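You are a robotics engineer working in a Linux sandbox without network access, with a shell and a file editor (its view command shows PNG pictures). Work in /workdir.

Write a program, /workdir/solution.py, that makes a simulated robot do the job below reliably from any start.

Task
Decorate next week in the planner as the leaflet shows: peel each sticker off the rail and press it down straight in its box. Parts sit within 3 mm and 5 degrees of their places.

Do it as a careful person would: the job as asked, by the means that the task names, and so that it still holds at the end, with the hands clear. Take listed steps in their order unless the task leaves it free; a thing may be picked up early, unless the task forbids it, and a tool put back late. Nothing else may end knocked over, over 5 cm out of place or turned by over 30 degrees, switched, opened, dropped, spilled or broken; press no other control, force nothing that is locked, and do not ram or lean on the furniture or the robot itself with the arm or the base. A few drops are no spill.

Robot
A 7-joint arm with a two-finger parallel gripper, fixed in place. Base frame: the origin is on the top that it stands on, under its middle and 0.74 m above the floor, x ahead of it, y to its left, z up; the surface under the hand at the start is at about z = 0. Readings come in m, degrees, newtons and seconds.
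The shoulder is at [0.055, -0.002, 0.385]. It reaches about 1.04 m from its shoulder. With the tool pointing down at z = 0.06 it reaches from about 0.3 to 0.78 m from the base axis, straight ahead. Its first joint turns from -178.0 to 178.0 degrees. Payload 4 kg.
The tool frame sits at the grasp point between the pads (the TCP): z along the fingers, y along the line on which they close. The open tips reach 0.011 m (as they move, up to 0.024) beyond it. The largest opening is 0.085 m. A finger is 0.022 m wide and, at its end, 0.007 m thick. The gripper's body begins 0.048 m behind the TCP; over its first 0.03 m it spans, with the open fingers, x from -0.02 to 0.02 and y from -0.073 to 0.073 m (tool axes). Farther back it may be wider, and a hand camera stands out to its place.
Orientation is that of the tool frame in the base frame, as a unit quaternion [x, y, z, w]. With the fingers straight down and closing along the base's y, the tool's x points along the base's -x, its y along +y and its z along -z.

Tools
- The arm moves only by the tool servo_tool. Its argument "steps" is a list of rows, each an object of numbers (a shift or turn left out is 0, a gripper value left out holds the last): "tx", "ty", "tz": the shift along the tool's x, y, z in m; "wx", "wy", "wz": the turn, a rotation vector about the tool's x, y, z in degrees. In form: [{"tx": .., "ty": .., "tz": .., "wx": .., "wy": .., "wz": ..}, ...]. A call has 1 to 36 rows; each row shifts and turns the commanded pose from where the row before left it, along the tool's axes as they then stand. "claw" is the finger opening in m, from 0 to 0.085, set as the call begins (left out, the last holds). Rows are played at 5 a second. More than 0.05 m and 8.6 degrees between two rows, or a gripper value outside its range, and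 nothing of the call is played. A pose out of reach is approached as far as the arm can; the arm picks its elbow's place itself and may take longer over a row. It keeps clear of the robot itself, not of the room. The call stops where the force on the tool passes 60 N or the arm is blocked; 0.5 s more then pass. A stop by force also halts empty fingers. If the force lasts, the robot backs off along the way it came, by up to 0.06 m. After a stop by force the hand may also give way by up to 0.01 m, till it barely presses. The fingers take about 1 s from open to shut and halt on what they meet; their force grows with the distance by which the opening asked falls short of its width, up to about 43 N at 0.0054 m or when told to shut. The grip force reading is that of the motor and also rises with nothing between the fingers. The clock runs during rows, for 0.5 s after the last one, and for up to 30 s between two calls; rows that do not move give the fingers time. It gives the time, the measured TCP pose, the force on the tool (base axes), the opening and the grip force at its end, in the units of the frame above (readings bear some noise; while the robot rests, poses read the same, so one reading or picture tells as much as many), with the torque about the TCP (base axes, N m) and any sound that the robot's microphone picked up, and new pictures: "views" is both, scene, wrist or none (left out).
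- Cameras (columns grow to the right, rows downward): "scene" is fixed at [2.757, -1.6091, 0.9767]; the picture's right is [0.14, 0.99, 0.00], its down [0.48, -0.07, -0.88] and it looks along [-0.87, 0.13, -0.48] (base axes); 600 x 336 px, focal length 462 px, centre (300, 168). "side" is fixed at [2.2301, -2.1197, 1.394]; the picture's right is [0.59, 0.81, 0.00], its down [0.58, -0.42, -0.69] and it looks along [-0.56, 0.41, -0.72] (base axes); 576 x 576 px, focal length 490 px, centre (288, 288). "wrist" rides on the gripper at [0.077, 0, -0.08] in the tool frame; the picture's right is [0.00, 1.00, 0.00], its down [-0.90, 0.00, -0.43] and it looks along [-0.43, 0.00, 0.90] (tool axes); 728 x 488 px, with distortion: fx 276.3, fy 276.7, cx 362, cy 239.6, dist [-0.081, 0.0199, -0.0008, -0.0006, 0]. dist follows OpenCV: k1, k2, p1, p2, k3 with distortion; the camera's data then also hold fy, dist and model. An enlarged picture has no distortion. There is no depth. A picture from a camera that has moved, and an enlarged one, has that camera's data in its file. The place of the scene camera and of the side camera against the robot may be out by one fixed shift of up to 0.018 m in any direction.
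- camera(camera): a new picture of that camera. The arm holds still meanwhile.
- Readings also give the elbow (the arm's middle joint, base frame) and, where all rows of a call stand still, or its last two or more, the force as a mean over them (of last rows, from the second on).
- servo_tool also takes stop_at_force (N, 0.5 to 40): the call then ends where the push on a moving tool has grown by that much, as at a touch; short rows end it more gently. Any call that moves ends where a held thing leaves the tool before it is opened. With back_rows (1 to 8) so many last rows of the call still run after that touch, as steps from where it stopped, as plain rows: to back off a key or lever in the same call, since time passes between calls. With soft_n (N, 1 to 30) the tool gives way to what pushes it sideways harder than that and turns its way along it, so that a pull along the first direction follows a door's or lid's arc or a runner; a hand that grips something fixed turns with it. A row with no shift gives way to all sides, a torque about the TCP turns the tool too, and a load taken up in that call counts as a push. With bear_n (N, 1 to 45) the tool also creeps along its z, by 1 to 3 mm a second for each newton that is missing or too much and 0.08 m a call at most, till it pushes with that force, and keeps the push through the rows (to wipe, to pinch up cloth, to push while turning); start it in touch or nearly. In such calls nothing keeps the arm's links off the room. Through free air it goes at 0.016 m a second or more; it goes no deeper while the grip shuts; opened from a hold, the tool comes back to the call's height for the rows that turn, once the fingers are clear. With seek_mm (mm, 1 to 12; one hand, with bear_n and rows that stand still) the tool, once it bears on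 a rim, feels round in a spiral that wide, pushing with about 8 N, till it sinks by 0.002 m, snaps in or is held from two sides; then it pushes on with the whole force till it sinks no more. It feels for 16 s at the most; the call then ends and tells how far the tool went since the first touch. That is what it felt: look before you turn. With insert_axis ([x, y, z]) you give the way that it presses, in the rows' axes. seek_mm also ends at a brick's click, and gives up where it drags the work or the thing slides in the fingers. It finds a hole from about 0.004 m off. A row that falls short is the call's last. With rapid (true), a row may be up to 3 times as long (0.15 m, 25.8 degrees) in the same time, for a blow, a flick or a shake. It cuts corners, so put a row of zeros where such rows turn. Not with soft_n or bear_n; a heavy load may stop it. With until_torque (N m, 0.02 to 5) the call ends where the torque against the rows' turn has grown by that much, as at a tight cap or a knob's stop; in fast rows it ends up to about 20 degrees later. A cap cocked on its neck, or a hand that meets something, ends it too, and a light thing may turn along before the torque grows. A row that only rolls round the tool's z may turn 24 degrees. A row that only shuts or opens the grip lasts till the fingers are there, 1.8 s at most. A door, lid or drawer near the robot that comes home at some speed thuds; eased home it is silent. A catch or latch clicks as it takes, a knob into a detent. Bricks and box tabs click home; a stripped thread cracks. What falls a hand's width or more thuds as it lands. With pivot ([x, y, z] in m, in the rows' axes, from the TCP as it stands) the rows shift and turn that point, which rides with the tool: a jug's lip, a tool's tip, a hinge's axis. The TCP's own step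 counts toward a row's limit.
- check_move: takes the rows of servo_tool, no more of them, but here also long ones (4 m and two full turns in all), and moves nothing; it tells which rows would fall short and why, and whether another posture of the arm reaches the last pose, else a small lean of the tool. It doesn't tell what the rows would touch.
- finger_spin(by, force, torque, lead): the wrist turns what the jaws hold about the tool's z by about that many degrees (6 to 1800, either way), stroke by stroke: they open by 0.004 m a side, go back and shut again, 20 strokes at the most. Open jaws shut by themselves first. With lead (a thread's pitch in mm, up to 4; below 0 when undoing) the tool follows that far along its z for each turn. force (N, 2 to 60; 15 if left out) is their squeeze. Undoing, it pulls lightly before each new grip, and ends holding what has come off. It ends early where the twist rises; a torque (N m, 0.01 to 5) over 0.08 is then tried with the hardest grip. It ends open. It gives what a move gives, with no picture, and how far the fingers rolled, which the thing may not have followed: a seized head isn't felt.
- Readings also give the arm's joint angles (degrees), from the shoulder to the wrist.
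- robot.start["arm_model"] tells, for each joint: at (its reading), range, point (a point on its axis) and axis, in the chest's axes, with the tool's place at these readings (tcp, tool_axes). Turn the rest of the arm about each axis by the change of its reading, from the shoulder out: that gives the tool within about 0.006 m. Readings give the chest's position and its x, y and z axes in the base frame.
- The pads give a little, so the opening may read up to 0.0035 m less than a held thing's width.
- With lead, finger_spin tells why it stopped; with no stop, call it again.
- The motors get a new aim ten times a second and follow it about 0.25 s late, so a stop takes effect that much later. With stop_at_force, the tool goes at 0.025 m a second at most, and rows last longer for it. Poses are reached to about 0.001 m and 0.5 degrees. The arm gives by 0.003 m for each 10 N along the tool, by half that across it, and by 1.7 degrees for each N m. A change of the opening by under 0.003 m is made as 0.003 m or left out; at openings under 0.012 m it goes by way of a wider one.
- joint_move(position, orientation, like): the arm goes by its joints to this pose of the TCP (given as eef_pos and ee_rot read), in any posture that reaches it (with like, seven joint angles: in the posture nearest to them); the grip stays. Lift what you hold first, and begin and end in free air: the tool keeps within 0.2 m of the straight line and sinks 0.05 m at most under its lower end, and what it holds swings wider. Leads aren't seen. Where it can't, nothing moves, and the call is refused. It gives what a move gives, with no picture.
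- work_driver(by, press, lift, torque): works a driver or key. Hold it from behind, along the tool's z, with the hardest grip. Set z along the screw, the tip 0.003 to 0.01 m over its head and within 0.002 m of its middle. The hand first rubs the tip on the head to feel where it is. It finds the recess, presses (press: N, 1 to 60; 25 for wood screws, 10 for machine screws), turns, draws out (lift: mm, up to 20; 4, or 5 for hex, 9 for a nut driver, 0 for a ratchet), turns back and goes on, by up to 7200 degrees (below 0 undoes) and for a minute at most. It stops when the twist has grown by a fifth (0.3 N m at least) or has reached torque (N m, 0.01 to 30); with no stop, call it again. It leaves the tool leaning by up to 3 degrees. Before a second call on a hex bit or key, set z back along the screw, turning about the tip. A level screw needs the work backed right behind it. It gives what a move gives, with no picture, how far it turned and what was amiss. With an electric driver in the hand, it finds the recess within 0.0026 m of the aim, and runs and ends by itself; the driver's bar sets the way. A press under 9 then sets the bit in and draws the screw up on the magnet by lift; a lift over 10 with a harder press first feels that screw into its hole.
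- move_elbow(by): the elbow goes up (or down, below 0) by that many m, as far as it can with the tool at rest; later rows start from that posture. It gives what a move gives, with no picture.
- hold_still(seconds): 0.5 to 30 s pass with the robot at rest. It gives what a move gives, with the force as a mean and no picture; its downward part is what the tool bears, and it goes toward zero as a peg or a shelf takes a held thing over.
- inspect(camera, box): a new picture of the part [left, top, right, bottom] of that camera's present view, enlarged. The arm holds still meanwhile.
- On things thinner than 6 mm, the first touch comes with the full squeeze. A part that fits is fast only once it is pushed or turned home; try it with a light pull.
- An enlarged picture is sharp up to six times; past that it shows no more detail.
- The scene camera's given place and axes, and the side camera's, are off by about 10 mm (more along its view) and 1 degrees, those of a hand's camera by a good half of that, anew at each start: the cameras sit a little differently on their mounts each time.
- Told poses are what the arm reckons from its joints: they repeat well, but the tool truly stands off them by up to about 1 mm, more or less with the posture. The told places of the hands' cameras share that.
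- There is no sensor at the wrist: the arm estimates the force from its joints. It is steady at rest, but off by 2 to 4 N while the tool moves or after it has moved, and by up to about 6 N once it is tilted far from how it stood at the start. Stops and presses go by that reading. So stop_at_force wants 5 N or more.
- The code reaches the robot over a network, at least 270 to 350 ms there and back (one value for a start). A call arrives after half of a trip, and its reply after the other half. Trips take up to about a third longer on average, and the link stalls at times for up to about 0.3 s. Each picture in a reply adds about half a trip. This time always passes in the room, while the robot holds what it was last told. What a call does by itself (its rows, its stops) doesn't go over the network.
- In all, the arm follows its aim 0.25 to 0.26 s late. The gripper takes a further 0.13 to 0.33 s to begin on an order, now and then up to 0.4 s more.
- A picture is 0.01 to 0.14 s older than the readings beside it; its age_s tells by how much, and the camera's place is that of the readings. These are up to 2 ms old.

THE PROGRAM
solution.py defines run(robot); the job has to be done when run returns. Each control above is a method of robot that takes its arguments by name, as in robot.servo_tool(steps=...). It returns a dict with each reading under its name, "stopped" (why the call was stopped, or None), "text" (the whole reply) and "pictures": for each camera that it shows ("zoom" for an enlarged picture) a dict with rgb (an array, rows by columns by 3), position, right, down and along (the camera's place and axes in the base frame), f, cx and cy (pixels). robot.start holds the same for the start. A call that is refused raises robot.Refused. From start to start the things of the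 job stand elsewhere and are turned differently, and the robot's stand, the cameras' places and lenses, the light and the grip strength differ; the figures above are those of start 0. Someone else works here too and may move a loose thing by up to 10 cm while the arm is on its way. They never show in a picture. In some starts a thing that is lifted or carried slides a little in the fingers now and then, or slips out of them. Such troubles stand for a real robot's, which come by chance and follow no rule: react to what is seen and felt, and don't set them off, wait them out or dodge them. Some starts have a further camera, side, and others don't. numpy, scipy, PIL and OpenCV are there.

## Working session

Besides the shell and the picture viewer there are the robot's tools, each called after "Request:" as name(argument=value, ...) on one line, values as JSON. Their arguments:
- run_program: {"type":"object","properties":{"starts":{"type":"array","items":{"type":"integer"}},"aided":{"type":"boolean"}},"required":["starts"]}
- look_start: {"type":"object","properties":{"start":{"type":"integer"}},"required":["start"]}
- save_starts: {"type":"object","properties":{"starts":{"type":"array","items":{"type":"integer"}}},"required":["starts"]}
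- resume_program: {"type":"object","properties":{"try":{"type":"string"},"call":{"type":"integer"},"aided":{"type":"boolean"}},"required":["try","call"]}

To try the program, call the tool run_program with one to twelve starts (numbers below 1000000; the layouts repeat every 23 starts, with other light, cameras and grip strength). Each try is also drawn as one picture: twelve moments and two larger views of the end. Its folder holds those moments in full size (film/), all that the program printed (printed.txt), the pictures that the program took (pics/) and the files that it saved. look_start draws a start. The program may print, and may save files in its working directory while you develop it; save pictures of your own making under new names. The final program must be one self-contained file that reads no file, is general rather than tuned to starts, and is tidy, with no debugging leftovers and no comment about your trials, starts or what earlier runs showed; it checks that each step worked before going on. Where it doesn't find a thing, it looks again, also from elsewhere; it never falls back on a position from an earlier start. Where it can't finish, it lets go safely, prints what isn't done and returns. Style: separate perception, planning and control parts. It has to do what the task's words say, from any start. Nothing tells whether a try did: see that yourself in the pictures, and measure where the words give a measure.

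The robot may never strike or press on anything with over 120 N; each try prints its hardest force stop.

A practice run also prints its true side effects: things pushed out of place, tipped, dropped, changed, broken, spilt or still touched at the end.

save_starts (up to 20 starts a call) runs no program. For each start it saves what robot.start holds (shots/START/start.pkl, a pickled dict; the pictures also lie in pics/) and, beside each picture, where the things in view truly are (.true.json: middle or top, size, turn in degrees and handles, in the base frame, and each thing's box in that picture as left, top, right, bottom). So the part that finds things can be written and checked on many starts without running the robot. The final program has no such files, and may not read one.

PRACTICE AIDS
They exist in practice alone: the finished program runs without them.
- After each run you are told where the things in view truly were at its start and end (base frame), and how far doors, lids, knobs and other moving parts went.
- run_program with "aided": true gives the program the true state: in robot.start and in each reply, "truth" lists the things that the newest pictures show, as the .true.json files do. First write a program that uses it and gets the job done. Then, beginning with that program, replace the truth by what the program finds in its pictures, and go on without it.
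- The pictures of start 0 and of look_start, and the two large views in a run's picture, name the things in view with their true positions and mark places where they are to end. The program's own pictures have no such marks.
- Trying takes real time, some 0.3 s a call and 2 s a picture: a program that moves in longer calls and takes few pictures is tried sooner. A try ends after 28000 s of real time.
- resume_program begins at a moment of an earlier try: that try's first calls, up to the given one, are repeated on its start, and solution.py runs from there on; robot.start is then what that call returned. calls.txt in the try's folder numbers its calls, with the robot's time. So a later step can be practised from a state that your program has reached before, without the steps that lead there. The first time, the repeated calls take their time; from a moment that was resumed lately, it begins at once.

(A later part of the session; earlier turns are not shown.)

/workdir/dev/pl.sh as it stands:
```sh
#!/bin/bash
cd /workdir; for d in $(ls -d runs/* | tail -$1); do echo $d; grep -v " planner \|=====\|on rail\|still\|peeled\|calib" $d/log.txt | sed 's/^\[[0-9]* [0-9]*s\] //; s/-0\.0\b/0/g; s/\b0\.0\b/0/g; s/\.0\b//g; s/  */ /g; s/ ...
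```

```bash
cd /workdir; dev/pl.sh 4
```

```text
runs/024_start28
EXP 0
plan 0/8 side 1 tilts 35/65/88 [-53 69 0 63 -37 92 63]
touch box 0.1 -0.1 0 [-0.3 0.8 -0.1] (1.5 14.5 21.8 | 0) t65 z0-44 0.0003
p0 box 0.3 0 0 [0.3 0.5 0.2] (2.5 13.5 21.8 | 0) t62 z0-43 0.0003
p1 box 0.3 -0.1 0 [2.2 0.7 0.1] (3.5 12.5 20.8 | 0) t58 z0-41 0.0003
p2 box 0.2 0.2 0 [2.3 0.3 0.3] (4.5 10.5 19.8 | 0) t54 z0-40 0.0003
p3 box 0.4 0.1 0 [3.8 0.3 0.3] (5.5 9.5 17.8 | 0) t49 z0-37 0.0003
p4 box 0.3 -0.1 0 [5 0.2 1.2] (6.5 8.5 16.8 | 0) t45 z0-35 0.0003
p5 box 0.3 -0.1 0 [6.5 0.1 0.7] (7.5 7.5 14.8 | 0) t39 z0-31 0.0003
p6 box 0.4 0 0 [6.8 0.2 -0.4] (8.5 6.5 13.8 | 0) t32 z0-27 0.0003
p7 box 0.3 0 0 [7.6 0.2 0.4] (9.5 5.5 11.8 | 0) t26 z0-24 0.0003
p8 box 0.2 0.1 0 [7.5 -0.1 -0.1] (9.5 5.5 9.8 | 0) t10 z0-20 0.0003
p9 box 0.1 0.2 0 [10.3 1 0.7] (11.5 5.5 7.8 | 0) t4 z0-16 0.0003
p10 box 0.2 0 0 [10.3 0.5 0.7] (11.5 6.5 7.8 | 0) t1 z0-16 0.0003
p11 box 0.5 0 0 [12.2 -0.2 0.5] (12.5 6.5 7.8 | 0) t1 z0-16 0.0003
p12 box 0.3 -0.3 0 [12.4 0.4 0.2] (12.5 7.5 7.8 | 0) t0 z0-16 0.0003
p13 box 0.4 -0.5 0 [13.9 0.2 0.3] (13.5 8.5 7.8 | 0) t0 z0-17 0.0003
press box 0.1 -0.4 0 [14.4 0.8 -0.6] (13.5 8.5 7.8 | 0) t0 z0-16 0.0003
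up1 box 0.2 -0.4 0 [14.6 0.5 0.8] (13.5 8.5 8.8 | 0) t4 z0-17 0.0003
drag2_0 box 0.4 -0.5 0 [14.7 0.5 0.3] (15.5 8.5 8.8 | 0) t5 z0-18 0.0003
drag4_0 box 0.4 -0.4 0 [18.7 0.4 0.9] (17.5 8.5 7.8 | 0) t0 z0-16 0.0003
drag4_-2 box 0.3 -0.4 0 [18 0.2 0.6] (17.5 8.5 7.8 | 0) t0 z0-16 0.0003
drag4_-4 box 0.5 -1.2 -0.1 [18.2 -0.7 0.8] (17.5 7.5 7.8 | 0) t0 z0-16 0.0003
drag4_-2 box 0.2 -0.6 0 [18.1 -3.4 0.8] (17.5 4.5 7.8 | 0) t0 z0-16 0.0003
drag4_0 box 0.1 0.8 0.1 [17.6 -2 1.1] (17.5 6.5 7.8 | 0) t0 z0-16 0.0003
open5 box 0.2 0.3 0.1 [18.6 3.1 -0.3] (18.5 9.5 7.8 | 0) t0 z0-16 0.0048
open7 box 0.2 0.4 0.1 [18.7 3 -0.1] (18.5 9.5 7.8 | 0) t0 z0-16 0.006
open9 box 0.2 0.4 0.1 [18.6 3 -0.2] (18.5 8.5 7.8 | 0) t0 z0-16 0.0081
open13 box 0.2 0.4 0.1 [18.6 3 -0.2] (18.5 7.5 6.8 | 0) t0 z0-15 0.0132
end real 345
runs/024_start5
EXP 1
plan 0/8 side 1 tilts 35/65/88 [-52 69 0 63 -37 92 63]
touch box 0.1 0.6 0.1 [0.2 0.7 -0.1] (0.4 14 21.8 | -0.8) t65 z0-45
p0 box 0 0.5 0.1 [-0.5 -0.7 0.1] (0.4 13 21.8 | -0.8) t61 z0-44
p1 box 0.3 0.9 0.1 [-0.4 -1 0.9] (0.4 11 20.8 | -0.8) t61 z0-43
p2 box 0 0.6 0.1 [-0.4 -1.5 0.1] (0.4 9 19.8 | -0.8) t54 z0-40
p3 box 0 0.9 0.1 [-0.5 -2.5 -0.3] (0.4 6 18.8 | -0.8) t49 z0-38
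p4 box 0.1 1 0.1 [-0.1 -3.4 -0.1] (0.4 5 16.8 | -0.8) t44 z0-35
p5 box 0 0.9 0.1 [-0.5 -4.6 0.2] (0.4 2 15.8 | -0.8) t39 z0-32
p6 box 0.2 0.8 0.1 [-0.5 -4.7 0.1] (0.4 1 13.8 | -0.8) t33 z0-28
p7 box 0.2 1 0.1 [-0.9 -5.7 0.3] (0.4 0 11.8 | -0.8) t28 z0-25
p8 box 0.1 0.8 0.1 [-0.7 -6.8 1 ] (0.4 -2 10.8 | -0.8) t23 z0-22
p9 box 0 0.6 0.1 [-0.5 -7.4 0 ] (0.4 -3 7.8 | -0.8) t4 z0-16
p10 box 0.1 0.5 0 [-0.7 -8.1 0.5] (0.4 -3 7.8 | 0.2) t5 z0-17
p11 box 0 0.3 0.1 [-0.2 -8.9 -0 ] (0.4 -2 7.8 | 0.2) t3 z0-17
p12 box 0.2 0 0 [-0 -8.9 1 ] (0.4 -2 8.8 | 0.2) t3 z0-17
p13 box 0.3 -0.1 0 [-0 -9.5 1.1] (0.4 -1 8.8 | 0.2) t3 z0-17
press box 0 -0.3 0 [0.5 -9.4 -0.8] (0.4 -1 7.8 | 0.2) t2 z0-17
up1 box 0 -0.2 0 [-0.7 -11.1 -0.5] (-0.6 -3 7.8 | 0.2) t1 z0-17
drag2_0 box 0.1 0 0 [2 -11 -0.3] (2.4 -3 7.8 | 0.2) t1 z0-17
drag4_0 box 0.2 0.1 0 [3.2 -10.9 -0.3] (3.4 -3 7.8 | 0.2) t1 z0-16
drag4_-2 box 0 -0.1 0 [3.9 -11 -0.1] (3.4 -3 7.8 | 0.2) t0 z0-16
drag4_-4 box 0 -0.1 0.1 [4.4 -14.9 0 ] (3.4 -7 7.8 | 0.2) t0 z0-16
drag4_-2 box 0.2 -0.1 0.1 [3.4 -12.3 -0.1] (3.4 -4 7.8 | 0.2) t0 z0-16
drag4_0 box 0.3 0.3 0.1 [3.3 -11.8 0.1] (4.4 2 7.8 | 0.2) t0 z0-16
open5 box 0.3 0.4 0.1 [3.5 -7.7 -0.2] (3.4 0 10.8 | 0.2) t17 z0-22 0.0037
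open7 box 0.3 0.3 0.1 [3.6 -7.8 0 ] (3.4 0 10.8 | 0.2) t20 z0-22 0.006
open9 box 0.3 0.3 0.1 [3.6 -7.8 -0.1] (3.4 -1 10.8 | 0.2) t22 z0-22 0.008
open13 box 0.3 0.3 0.1 [3.6 -7.8 -0.1] (3.4 -2 10.8 | 0.2) t26 z0-21 0.0131
end real 325
runs/024_start51
EXP 3
plan 0/8 side 1 tilts 35/65/88 [-53 69 0 63 -38 91 62]
touch box -1.7 1.6 -0.1 [-0.1 0.4 0 ] (0.6 17.7 21 | -0.2) t59 z0-42
p0 box -1.7 1.3 -0.1 [-0.7 0.3 -0.3] (-0.3 15.7 20 | -0.2) t57 z0-41
p1 box -1.3 1.4 -0.1 [-0.7 0.1 0.6] (-0.3 13.7 20 | -0.2) t55 z0-40
p2 box -1.4 1.4 -0.1 [-0.3 0.5 0.7] (-0.3 12.7 19 | -0.2) t50 z0-38
p3 box -1.5 1.5 -0.1 [-0.8 0.5 0.4] (-0.3 11.7 17 | -0.2) t45 z0-35
p4 box -1.5 1.2 -0.1 [-0.6 0.5 0.8] (-0.2 9.7 16 | -0.2) t41 z0-32
p5 box -1.4 1.4 -0.1 [-1 0.7 0.6] (-0.2 8.7 15 | -0.2) t36 z0-29
p6 box -1.3 1.4 -0.1 [-0.3 0.7 0 ] (0.8 7.7 13 | -0.2) t30 z0-25
p7 box -1.3 1.6 -0.1 [-0.1 0.6 0.6] (0.8 7.7 11 | -0.2) t20 z0-22
p8 box -1.2 1.7 -0.1 [-0.7 0.7 0.3] (0.8 6.7 9 | -0.2) t5 z0-18
p9 box -1.2 1.7 -0.1 [-0.4 1.3 1.5] (0.8 6.7 7 | -0.2) t2 z0-15
p10 box -1.4 1.8 -0.2 [-0 1.5 1 ] (0.8 7.7 8 | -0.2) t0 z0-15
p11 box -1.4 2 -0.1 [0.4 1.7 0.8] (0.8 8.7 8 | -0.2) t0 z0-16
p12 box -1.5 2.4 -0.1 [-0.8 -0.2 1.2] (-0.2 6.7 8 | -0.2) t0 z0-16
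p13 box -1.3 2.3 -0.1 [-1 -0.8 0.6] (-0.2 6.7 8 | -0.2) t0 z0-16
drag0_-2 box -1.1 2.4 -0.1 [-0.7 -0.9 0.5] (-0.2 6.7 8 | -0.2) t0 z0-16
drag0_-4 box -1.2 2.4 -0.1 [-0.2 -1.1 0.3] (-0.2 6.7 8 | -0.2) t0 z0-16
drag0_-8 box -1.2 -6.1 -1 [0.5 -9.6 -0 ] (-0.1 -2.3 8 | -0.2) t0 z0-16
drag0_-4 box -1.3 -6.7 -1.1 [-0.4 -6.1 -0.3] (-0.1 1.7 8 | -0.2) t2 z0-17
drag0_0 box -1.7 -9.7 -1.3 [-0.2 -0.7 -1.2] (-0.2 7.7 8 | -0.2) t0 z0-16
drag0_4 box -1.9 -10.1 -1.4 [0.8 4.1 0.1] (0.7 11.7 9 | -0.2) t7 z0-18
drag0_0 box -1.9 -9.9 -1.4 [1.2 -0.4 0.6] (1.8 7.7 9 | -0.2) t4 z0-18
open5 box -1.9 -10 -1.4 [1.2 -0.3 0.5] (1.8 5.7 11 | -0.2) t23 z0-22 0.0048
open7 box -1.9 -10.6 -1.4 [1.2 -0.3 0.4] (1.8 5.7 11 | -0.2) t24 z0-22 0.006
open9 box -1.9 -10 -1.4 [1.2 -0.3 0.4] (1.8 5.7 11 | -0.2) t26 z0-22 0.0085
open13 box -1.9 -10 -1.4 [1.2 -0.3 0.4] (1.8 4.7 10 | 0.8) t24 z0-21 0.0133
end real 360
runs/024_start74
EXP 2
plan 0/8 side 1 tilts 35/65/88 [-52 69 0 63 -37 92 63]
STOP servo_tool stopped in row 11: the held thing left the tool; the commanded pose is now the measured on [0.7, 0.4, -0.7]
touch box 0.4 0.3 0 [0.4 0.5 -0.2] (-0.1 12.2 22.8 | 0.2) t65 z1-45
p0 box 0.3 0.7 0 [-0.2 0.9 0.1] (-1.1 11.2 21.8 | 0.2) t64 z0-44
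p1 box 0.5 0.4 0 [-0.3 1.9 0.5] (-1.1 11.2 20.8 | 0.2) t56 z0-43
p2 box 0.5 0.4 0 [0.1 2.8 0.2] (-0.1 11.2 19.8 | 0.2) t56 z0-40
p3 box 0.5 0.5 0 [-0.2 3.1 0.7] (-1.1 10.2 18.8 | 0.2) t50 z0-38
p4 box 0.4 0.3 0 [0.1 4.5 -0.4] (-0.1 10.2 16.8 | 0.2) t44 z0-35
p5 box 0.6 0.3 0 [0.2 4.6 -0.5] (-1.1 10.2 15.8 | 0.2) t39 z0-31
p6 box 0.4 0.5 0 [0.3 6.4 -0.1] (-0.1 11.2 13.8 | 0.2) t34 z0-28
p7 box 0.5 0.3 0 [0.2 6.5 -0.1] (-1.1 10.2 11.8 | 0.2) t28 z0-24
p8 box 0.3 0 0 [0.4 8 -0.2] (-0.1 11.2 9.8 | 0.2) t20 z0-21
p9 box 0.4 0.2 0 [0.1 8.4 -0.5] (-1.1 11.2 7.8 | 0.2) t4 z0-16
p10 box 0.5 0.4 0 [0.1 8.2 0.6] (-0.1 12.2 7.8 | 0.2) t4 z0-17
p11 box 0.6 0.2 0 [0.5 9.3 -0.4] (-1.1 15.2 7.8 | 0.2) t2 z0-16
p12 box 0.2 0 0 [0.3 10.1 -0.6] (-0.1 16.2 7.8 | 0.2) t0 z0-16
p13 box 0.3 -0.1 0 [-0.3 11.5 0.3] (-1.1 18.2 8.8 | 0.2) t4 z0-17
press box 0.3 -0.1 0 [0.6 11.7 -2.2] (-1.1 18.2 7.8 | 0.2) t1 z0-17
up1 box 0.3 -0.2 0 [0.5 11.8 -0.4] (-1.1 18.2 8.8 | 0.2) t4 z0-18
drag2_0 box 0 -0.1 0 [0.8 11.5 -0.9] (1.9 18.2 8.8 | 0.2) t4 z0-18
drag4_0 box 0.1 0.1 0 [4 11.5 -0.5] (2.9 18.2 7.8 | 0.2) t0 z0-16
drag4_-2 box 0.1 0 0 [4.4 8.9 -0.4] (2.9 16.2 7.8 | 0.2) t0 z0-16
drag4_-4 box 0.1 0.1 0 [3.9 7.8 -0.2] (2.9 14.2 7.8 | 0.2) t0 z0-16
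drag4_-2 box 0.2 0.1 0 [3.9 7.9 -0.1] (2.9 14.2 7.8 | 0.2) t0 z0-16
TROUBLE the arm does not reach a pose
Traceback (most recent call last):
 File "solution.py", line 1577, in run
 try: _run2(robot)
 ~~~~~^^^^^^^
 File "solution.py", line 1568, in run
 h.move([mv(x, y, 1) @ Q]); probe(job, s, 'drag%d_%d' % (x, y), P)
 ~~~~~~^^^^^^^^^^^^^^^^^^^
 File "solution.py", line 1086, in move
 raise Trouble("the arm does not reach a pose")
<run_path>.Trouble: the arm does not reach a pose

end real 312
```

```bash
cd /workdir; wc -l src/*; ls dev runs
```

```text
   95 src/a_head.py
   78 src/b_things.py
    5 src/build.sh
   65 src/c_view.py
  219 src/d_search.py
  202 src/e_find.py
  156 src/f_arm.py
  205 src/g_plan.py
  110 src/h_hand.py
  280 src/i_job.py
 1415 total
dev:
bx.sh
e1.py
e10.py
e11.py
e12.py
e13.py
e14.py
e2.py
e3.py
e4.py
e5.py
e6.py
e7.py
e8.py
e9.py
exp.py
exp2.py
harness.py
kin.py
ld.py
lg.sh
lib0.py
marks.pkl
mont.py
pl.sh
resume_base.py
sub.py
t1.py
t10.py
t11.py
t12.py
t13.py
t14.py
t15.py
t16.py
t17.py
t2.py
t20.py
t21.py
t22.py
t3.py
t4.py
t5.py
t6.py
t7.py
t8.py
t9.py
tail.py
truths.py
v1.py
vis.py

runs:
002_start1
004_start0
005_start16
006_start16
007_start16
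008_start16
009_start16
010_start16
011_start16
012_start16
013_start16
014_start16
015_start16
016_start16
017_start16
018_start0
019_start0
020_start0
021_start0
022_start1
022_start16
022_start3
022_start5
023_start28
023_start5
023_start51
023_start74
024_start28
024_start5
024_start51
024_start74
```

```bash
cd /workdir; cat src/a_head.py src/b_things.py src/c_view.py
```

```text
"""Decorate the planner as the leaflet shows.

The file has four parts: geometry and what is known of the things, perception (pictures to places),
planning (places to tool poses) and control (moves, checks and the job itself).
All lengths are in metres, all angles in degrees unless a name says otherwise.
"""
import itertools
from dataclasses import dataclass

import cv2
import numpy as np
from scipy.optimize import least_squares, linear_sum_assignment, minimize
from scipy.spatial.transform import Rotation


# ======================================================================================================
# Geometry
# ======================================================================================================

def frame(rotation, origin=(0.0, 0.0, 0.0)):
    pose = np.eye(4)
    pose[:3, :3] = rotation
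    pose[:3, 3] = origin
    return pose


def shift(x=0.0, y=0.0, z=0.0):
    return frame(np.eye(3), (x, y, z))


def turn(axis, degrees):
    i, j = {"x": (1, 2), "y": (2, 0), "z": (0, 1)}[axis]
    cos, sin = np.cos(np.radians(degrees)), np.sin(np.radians(degrees))
    pose = np.eye(4)
    pose[i, i], pose[i, j], pose[j, i], pose[j, j] = cos, -sin, sin, cos
    return pose


def level(x, y, z, yaw):
    return shift(x, y, z) @ turn("z", yaw)


def nudge(values):
    """A frame from a shift and a rotation vector (radians)."""
    return frame(Rotation.from_rotvec(values[3:6]).as_matrix(), values[:3])


def inverse(pose):
    return frame(pose[:3, :3].T, -pose[:3, :3].T @ pose[:3, 3])


def apply(pose, points):
    return np.asarray(points, float) @ pose[:3, :3].T + pose[:3, 3]


def yaw_of(pose):
    return float(np.degrees(np.arctan2(pose[1, 0], pose[0, 0])))


def apart(a, b):
    """Distance and angle between two frames."""
    angle = Rotation.from_matrix(a[:3, :3].T @ b[:3, :3]).magnitude()
    return float(np.linalg.norm(a[:3, 3] - b[:3, 3])), float(np.degrees(angle))


def within(error, bounds):
    """Whether a small frame stays within a (distance, angle) of no change at all."""
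    return bool(np.all(np.less(apart(np.eye(4), error), bounds)))


def flattened(pose, height):
    return level(*pose[:2, 3], height, yaw_of(pose))


def between(a, b, share):
    rotation = Rotation.from_matrix(a[:3, :3].T @ b[:3, :3]).as_rotvec() * share
    return frame(a[:3, :3] @ Rotation.from_rotvec(rotation).as_matrix(), a[:3, 3] + (b[:3, 3] - a[:3, 3]) * share)


def subdivide(start, goals, step, angle):
    """Poses along straight lines through the goals, at most a step and an angle apart."""
    poses = []
    for goal in goals:
        distance, rotation = apart(start, goal)
        count = max(1, int(np.ceil(max(distance / step, rotation / angle))))
        poses += [between(start, goal, (i + 1) / count) for i in range(count)]
        start = goal
    return poses


def plane_grid(half_x, half_y, pitch):
    """Points of the plane z = 0 around its origin, laid out as the pixels of an upright picture."""
    columns, rows = round(half_x / pitch), round(half_y / pitch)
    x, y = np.meshgrid(np.arange(-columns, columns + 1) * pitch, np.arange(rows, -rows - 1, -1) * pitch)
    return np.stack([x, y, np.zeros_like(x)], -1)


# ======================================================================================================
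# What is known of the things
# ======================================================================================================

# The planner's frame lies on the open pages, at the middle of the spiral, with y toward the headings.
PAGE_HEIGHT = 0.020
PAGES_HALF = (0.187, 0.113)
SPIRAL_HALF_WIDTH, SPIRAL_RISE = 0.016, 0.018
MAT_HALF_LENGTH = 0.36
COLUMNS = (-0.1645, -0.1240, -0.0835, -0.0430, 0.0430, 0.0835, 0.1240, 0.1645)
HEADINGS = ("NOTES", "MON", "TUE", "WED", "THU", "FRI", "SAT", "SUN")
ROWS = (0.0643, 0.0103, -0.0437)
STRIP_ROW = -0.0899
TALL, WIDE, SMALL = (0.038, 0.048), (0.078, 0.032), (0.038, 0.032)

# The rail's frame lies on its top, at the middle of its front edge.
RAIL_FROM_PLANNER = shift(0.0, 0.160, 0.059)
RAIL_HALF_LENGTH, RAIL_DEPTH = 0.345, 0.04

# The leaflet's frame lies on its face, at the middle of the pictured planner.
LEAFLET_LEAN, LEAFLET_MIDDLE_HEIGHT, LEAFLET_SCALE = 60.0, 0.128, 1.037

# The fingers' shut ends lie this far beyond the TCP.
TIP_REACH = 0.024
PAD_HALF_WIDTH = 0.011


@dataclass(frozen=True)
class Box:
    name: str
    x: float
    y: float
    size: tuple

    @property
    def place(self):
        return shift(self.x, self.y)

    @property
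    def outline(self):
        """Half the width and height of the printed outline."""
        return self.size[0] / 2 + (0.00065 if self.size == WIDE else 0.0004), self.size[1] / 2 + 0.0003

    def covers(self, points, margin=0.0):
        return ((np.abs(points[..., 0] - self.x) < self.size[0] / 2 + margin)
                & (np.abs(points[..., 1] - self.y) < self.size[1] / 2 + margin))


@dataclass(eq=False)
class Sticker:
    size: tuple
    place: np.ndarray  # where it sits on the rail, in the planner's frame
    look: np.ndarray  # its face, with white paper as the measure of brightness
    box: Box = None
    state: str = "on the rail"


BOXES = [Box(f"{heading} row {row + 1}", x, y, TALL)
         for heading, x in zip(HEADINGS, COLUMNS) for row, y in enumerate(ROWS)]
BOXES += [Box(f"{HEADINGS[i]}-{HEADINGS[i + 1]} strip", (COLUMNS[i] + COLUMNS[i + 1]) / 2, STRIP_ROW, WIDE) for i in (1, 4, 6)]
BOXES += [Box("WED strip", COLUMNS[3], STRIP_ROW, SMALL)]


def gripper_blocks(opening):
    """The gripper as convex blocks, each given by its corners in the tool frame."""
    g = opening / 2
    sections = [  # per block: (z, half size in x, inner y, outer y) at its two ends
        [(TIP_REACH, 0.011, g, g + 0.0068), (-0.014, 0.011, g, g + 0.0068)],
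        [(0.020, 0.0075, g, g + 0.0125), (-0.022, 0.0135, g, g + 0.016)],
        [(-0.012, 0.0195, g, g + 0.012), (-0.070, 0.0195, 0.0, g / 3 + 0.022)],
        [(-0.018, 0.0135, g + 0.010, g + 0.031), (-0.066, 0.0135, 0.02, g / 2 + 0.064)],
    ]
    blocks = [np.array([(sx * half, side * y, z) for z, half, inner, outer in ends for sx in (-1, 1) for y in (inner, outer)])
              for ends in sections for side in (-1, 1)]
    blocks.append(np.array(list(itertools.product((-0.0195, 0.0195), (-0.064, 0.064), (-0.066, -0.09)))))
    return blocks


# ======================================================================================================
# Perception
# ======================================================================================================

class Mount:
    """How the wrist camera truly sits against its told place."""

    def __init__(self):
        self.values = np.zeros(6)

    @property
    def error(self):
        return nudge(self.values)


class View:
    """A picture that can be read at points in space."""

    def __init__(self, picture, mount=None, tool=None, opening=0.0):
        self.rgb = np.asarray(picture["rgb"], np.float32)
        u, _, vt = np.linalg.svd(np.column_stack([picture["right"], picture["down"], picture["along"]]))
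        self.told = frame(u @ vt, picture["position"])
        self.focal = np.array([picture["f"], picture.get("fy", picture["f"])], float)
        self.centre = np.array([picture["cx"], picture["cy"]], float)
        self.distortion = np.array(picture.get("dist", np.zeros(5)), float)
        self.mount = mount or Mount()
        self.tool = tool
        self.clear = self._clear_of_gripper(opening)

    @property
    def pose(self):
        return self.told @ self.mount.error

    def pixels(self, points):
        local = apply(inverse(self.pose), points)
        depth = np.maximum(local[..., 2], 1e-3)
        x, y = np.clip(local[..., 0] / depth, -4, 4), np.clip(local[..., 1] / depth, -4, 4)
        k1, k2, p1, p2, k3 = self.distortion
        r2 = x * x + y * y
        gain = 1 + r2 * (k1 + r2 * (k2 + r2 * k3))
        bent = np.stack([x * gain + 2 * p1 * x * y + p2 * (r2 + 2 * x * x),
                         y * gain + p1 * (r2 + 2 * y * y) + 2 * p2 * x * y], -1)
        return np.where(local[..., 2:] > 1e-3, bent * self.focal + self.centre, -1e4)

    def read(self, points):
        """Colours at a 2D array of points, and whether the picture shows each point."""
        uv = self.pixels(points).astype(np.float32)
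        return (cv2.remap(self.rgb, uv, None, cv2.INTER_LINEAR, borderMode=cv2.BORDER_REPLICATE),
                cv2.remap(self.clear, uv, None, cv2.INTER_NEAREST) > 0)

    def pixel_size(self, point):
        return float(np.linalg.norm(np.asarray(point) - self.pose[:3, 3]) / self.focal[0])

    def _clear_of_gripper(self, opening):
        hidden = np.zeros(self.rgb.shape[:2], np.uint8)
        if self.tool is not None:
            for block in gripper_blocks(opening):
                hull = cv2.convexHull(np.round(self.pixels(apply(self.tool, block))).astype(np.int32))
                cv2.fillConvexPoly(hidden, hull, 1)
            margin = 2 * round(self.focal[0] * (0.012 if self.mount.values.any() else 0.05)) + 1
            hidden = cv2.dilate(hidden, np.ones((margin, margin), np.uint8))
        hidden[:2], hidden[-2:], hidden[:, :2], hidden[:, -2:] = 1, 1, 1, 1
        return 1 - hidden
```

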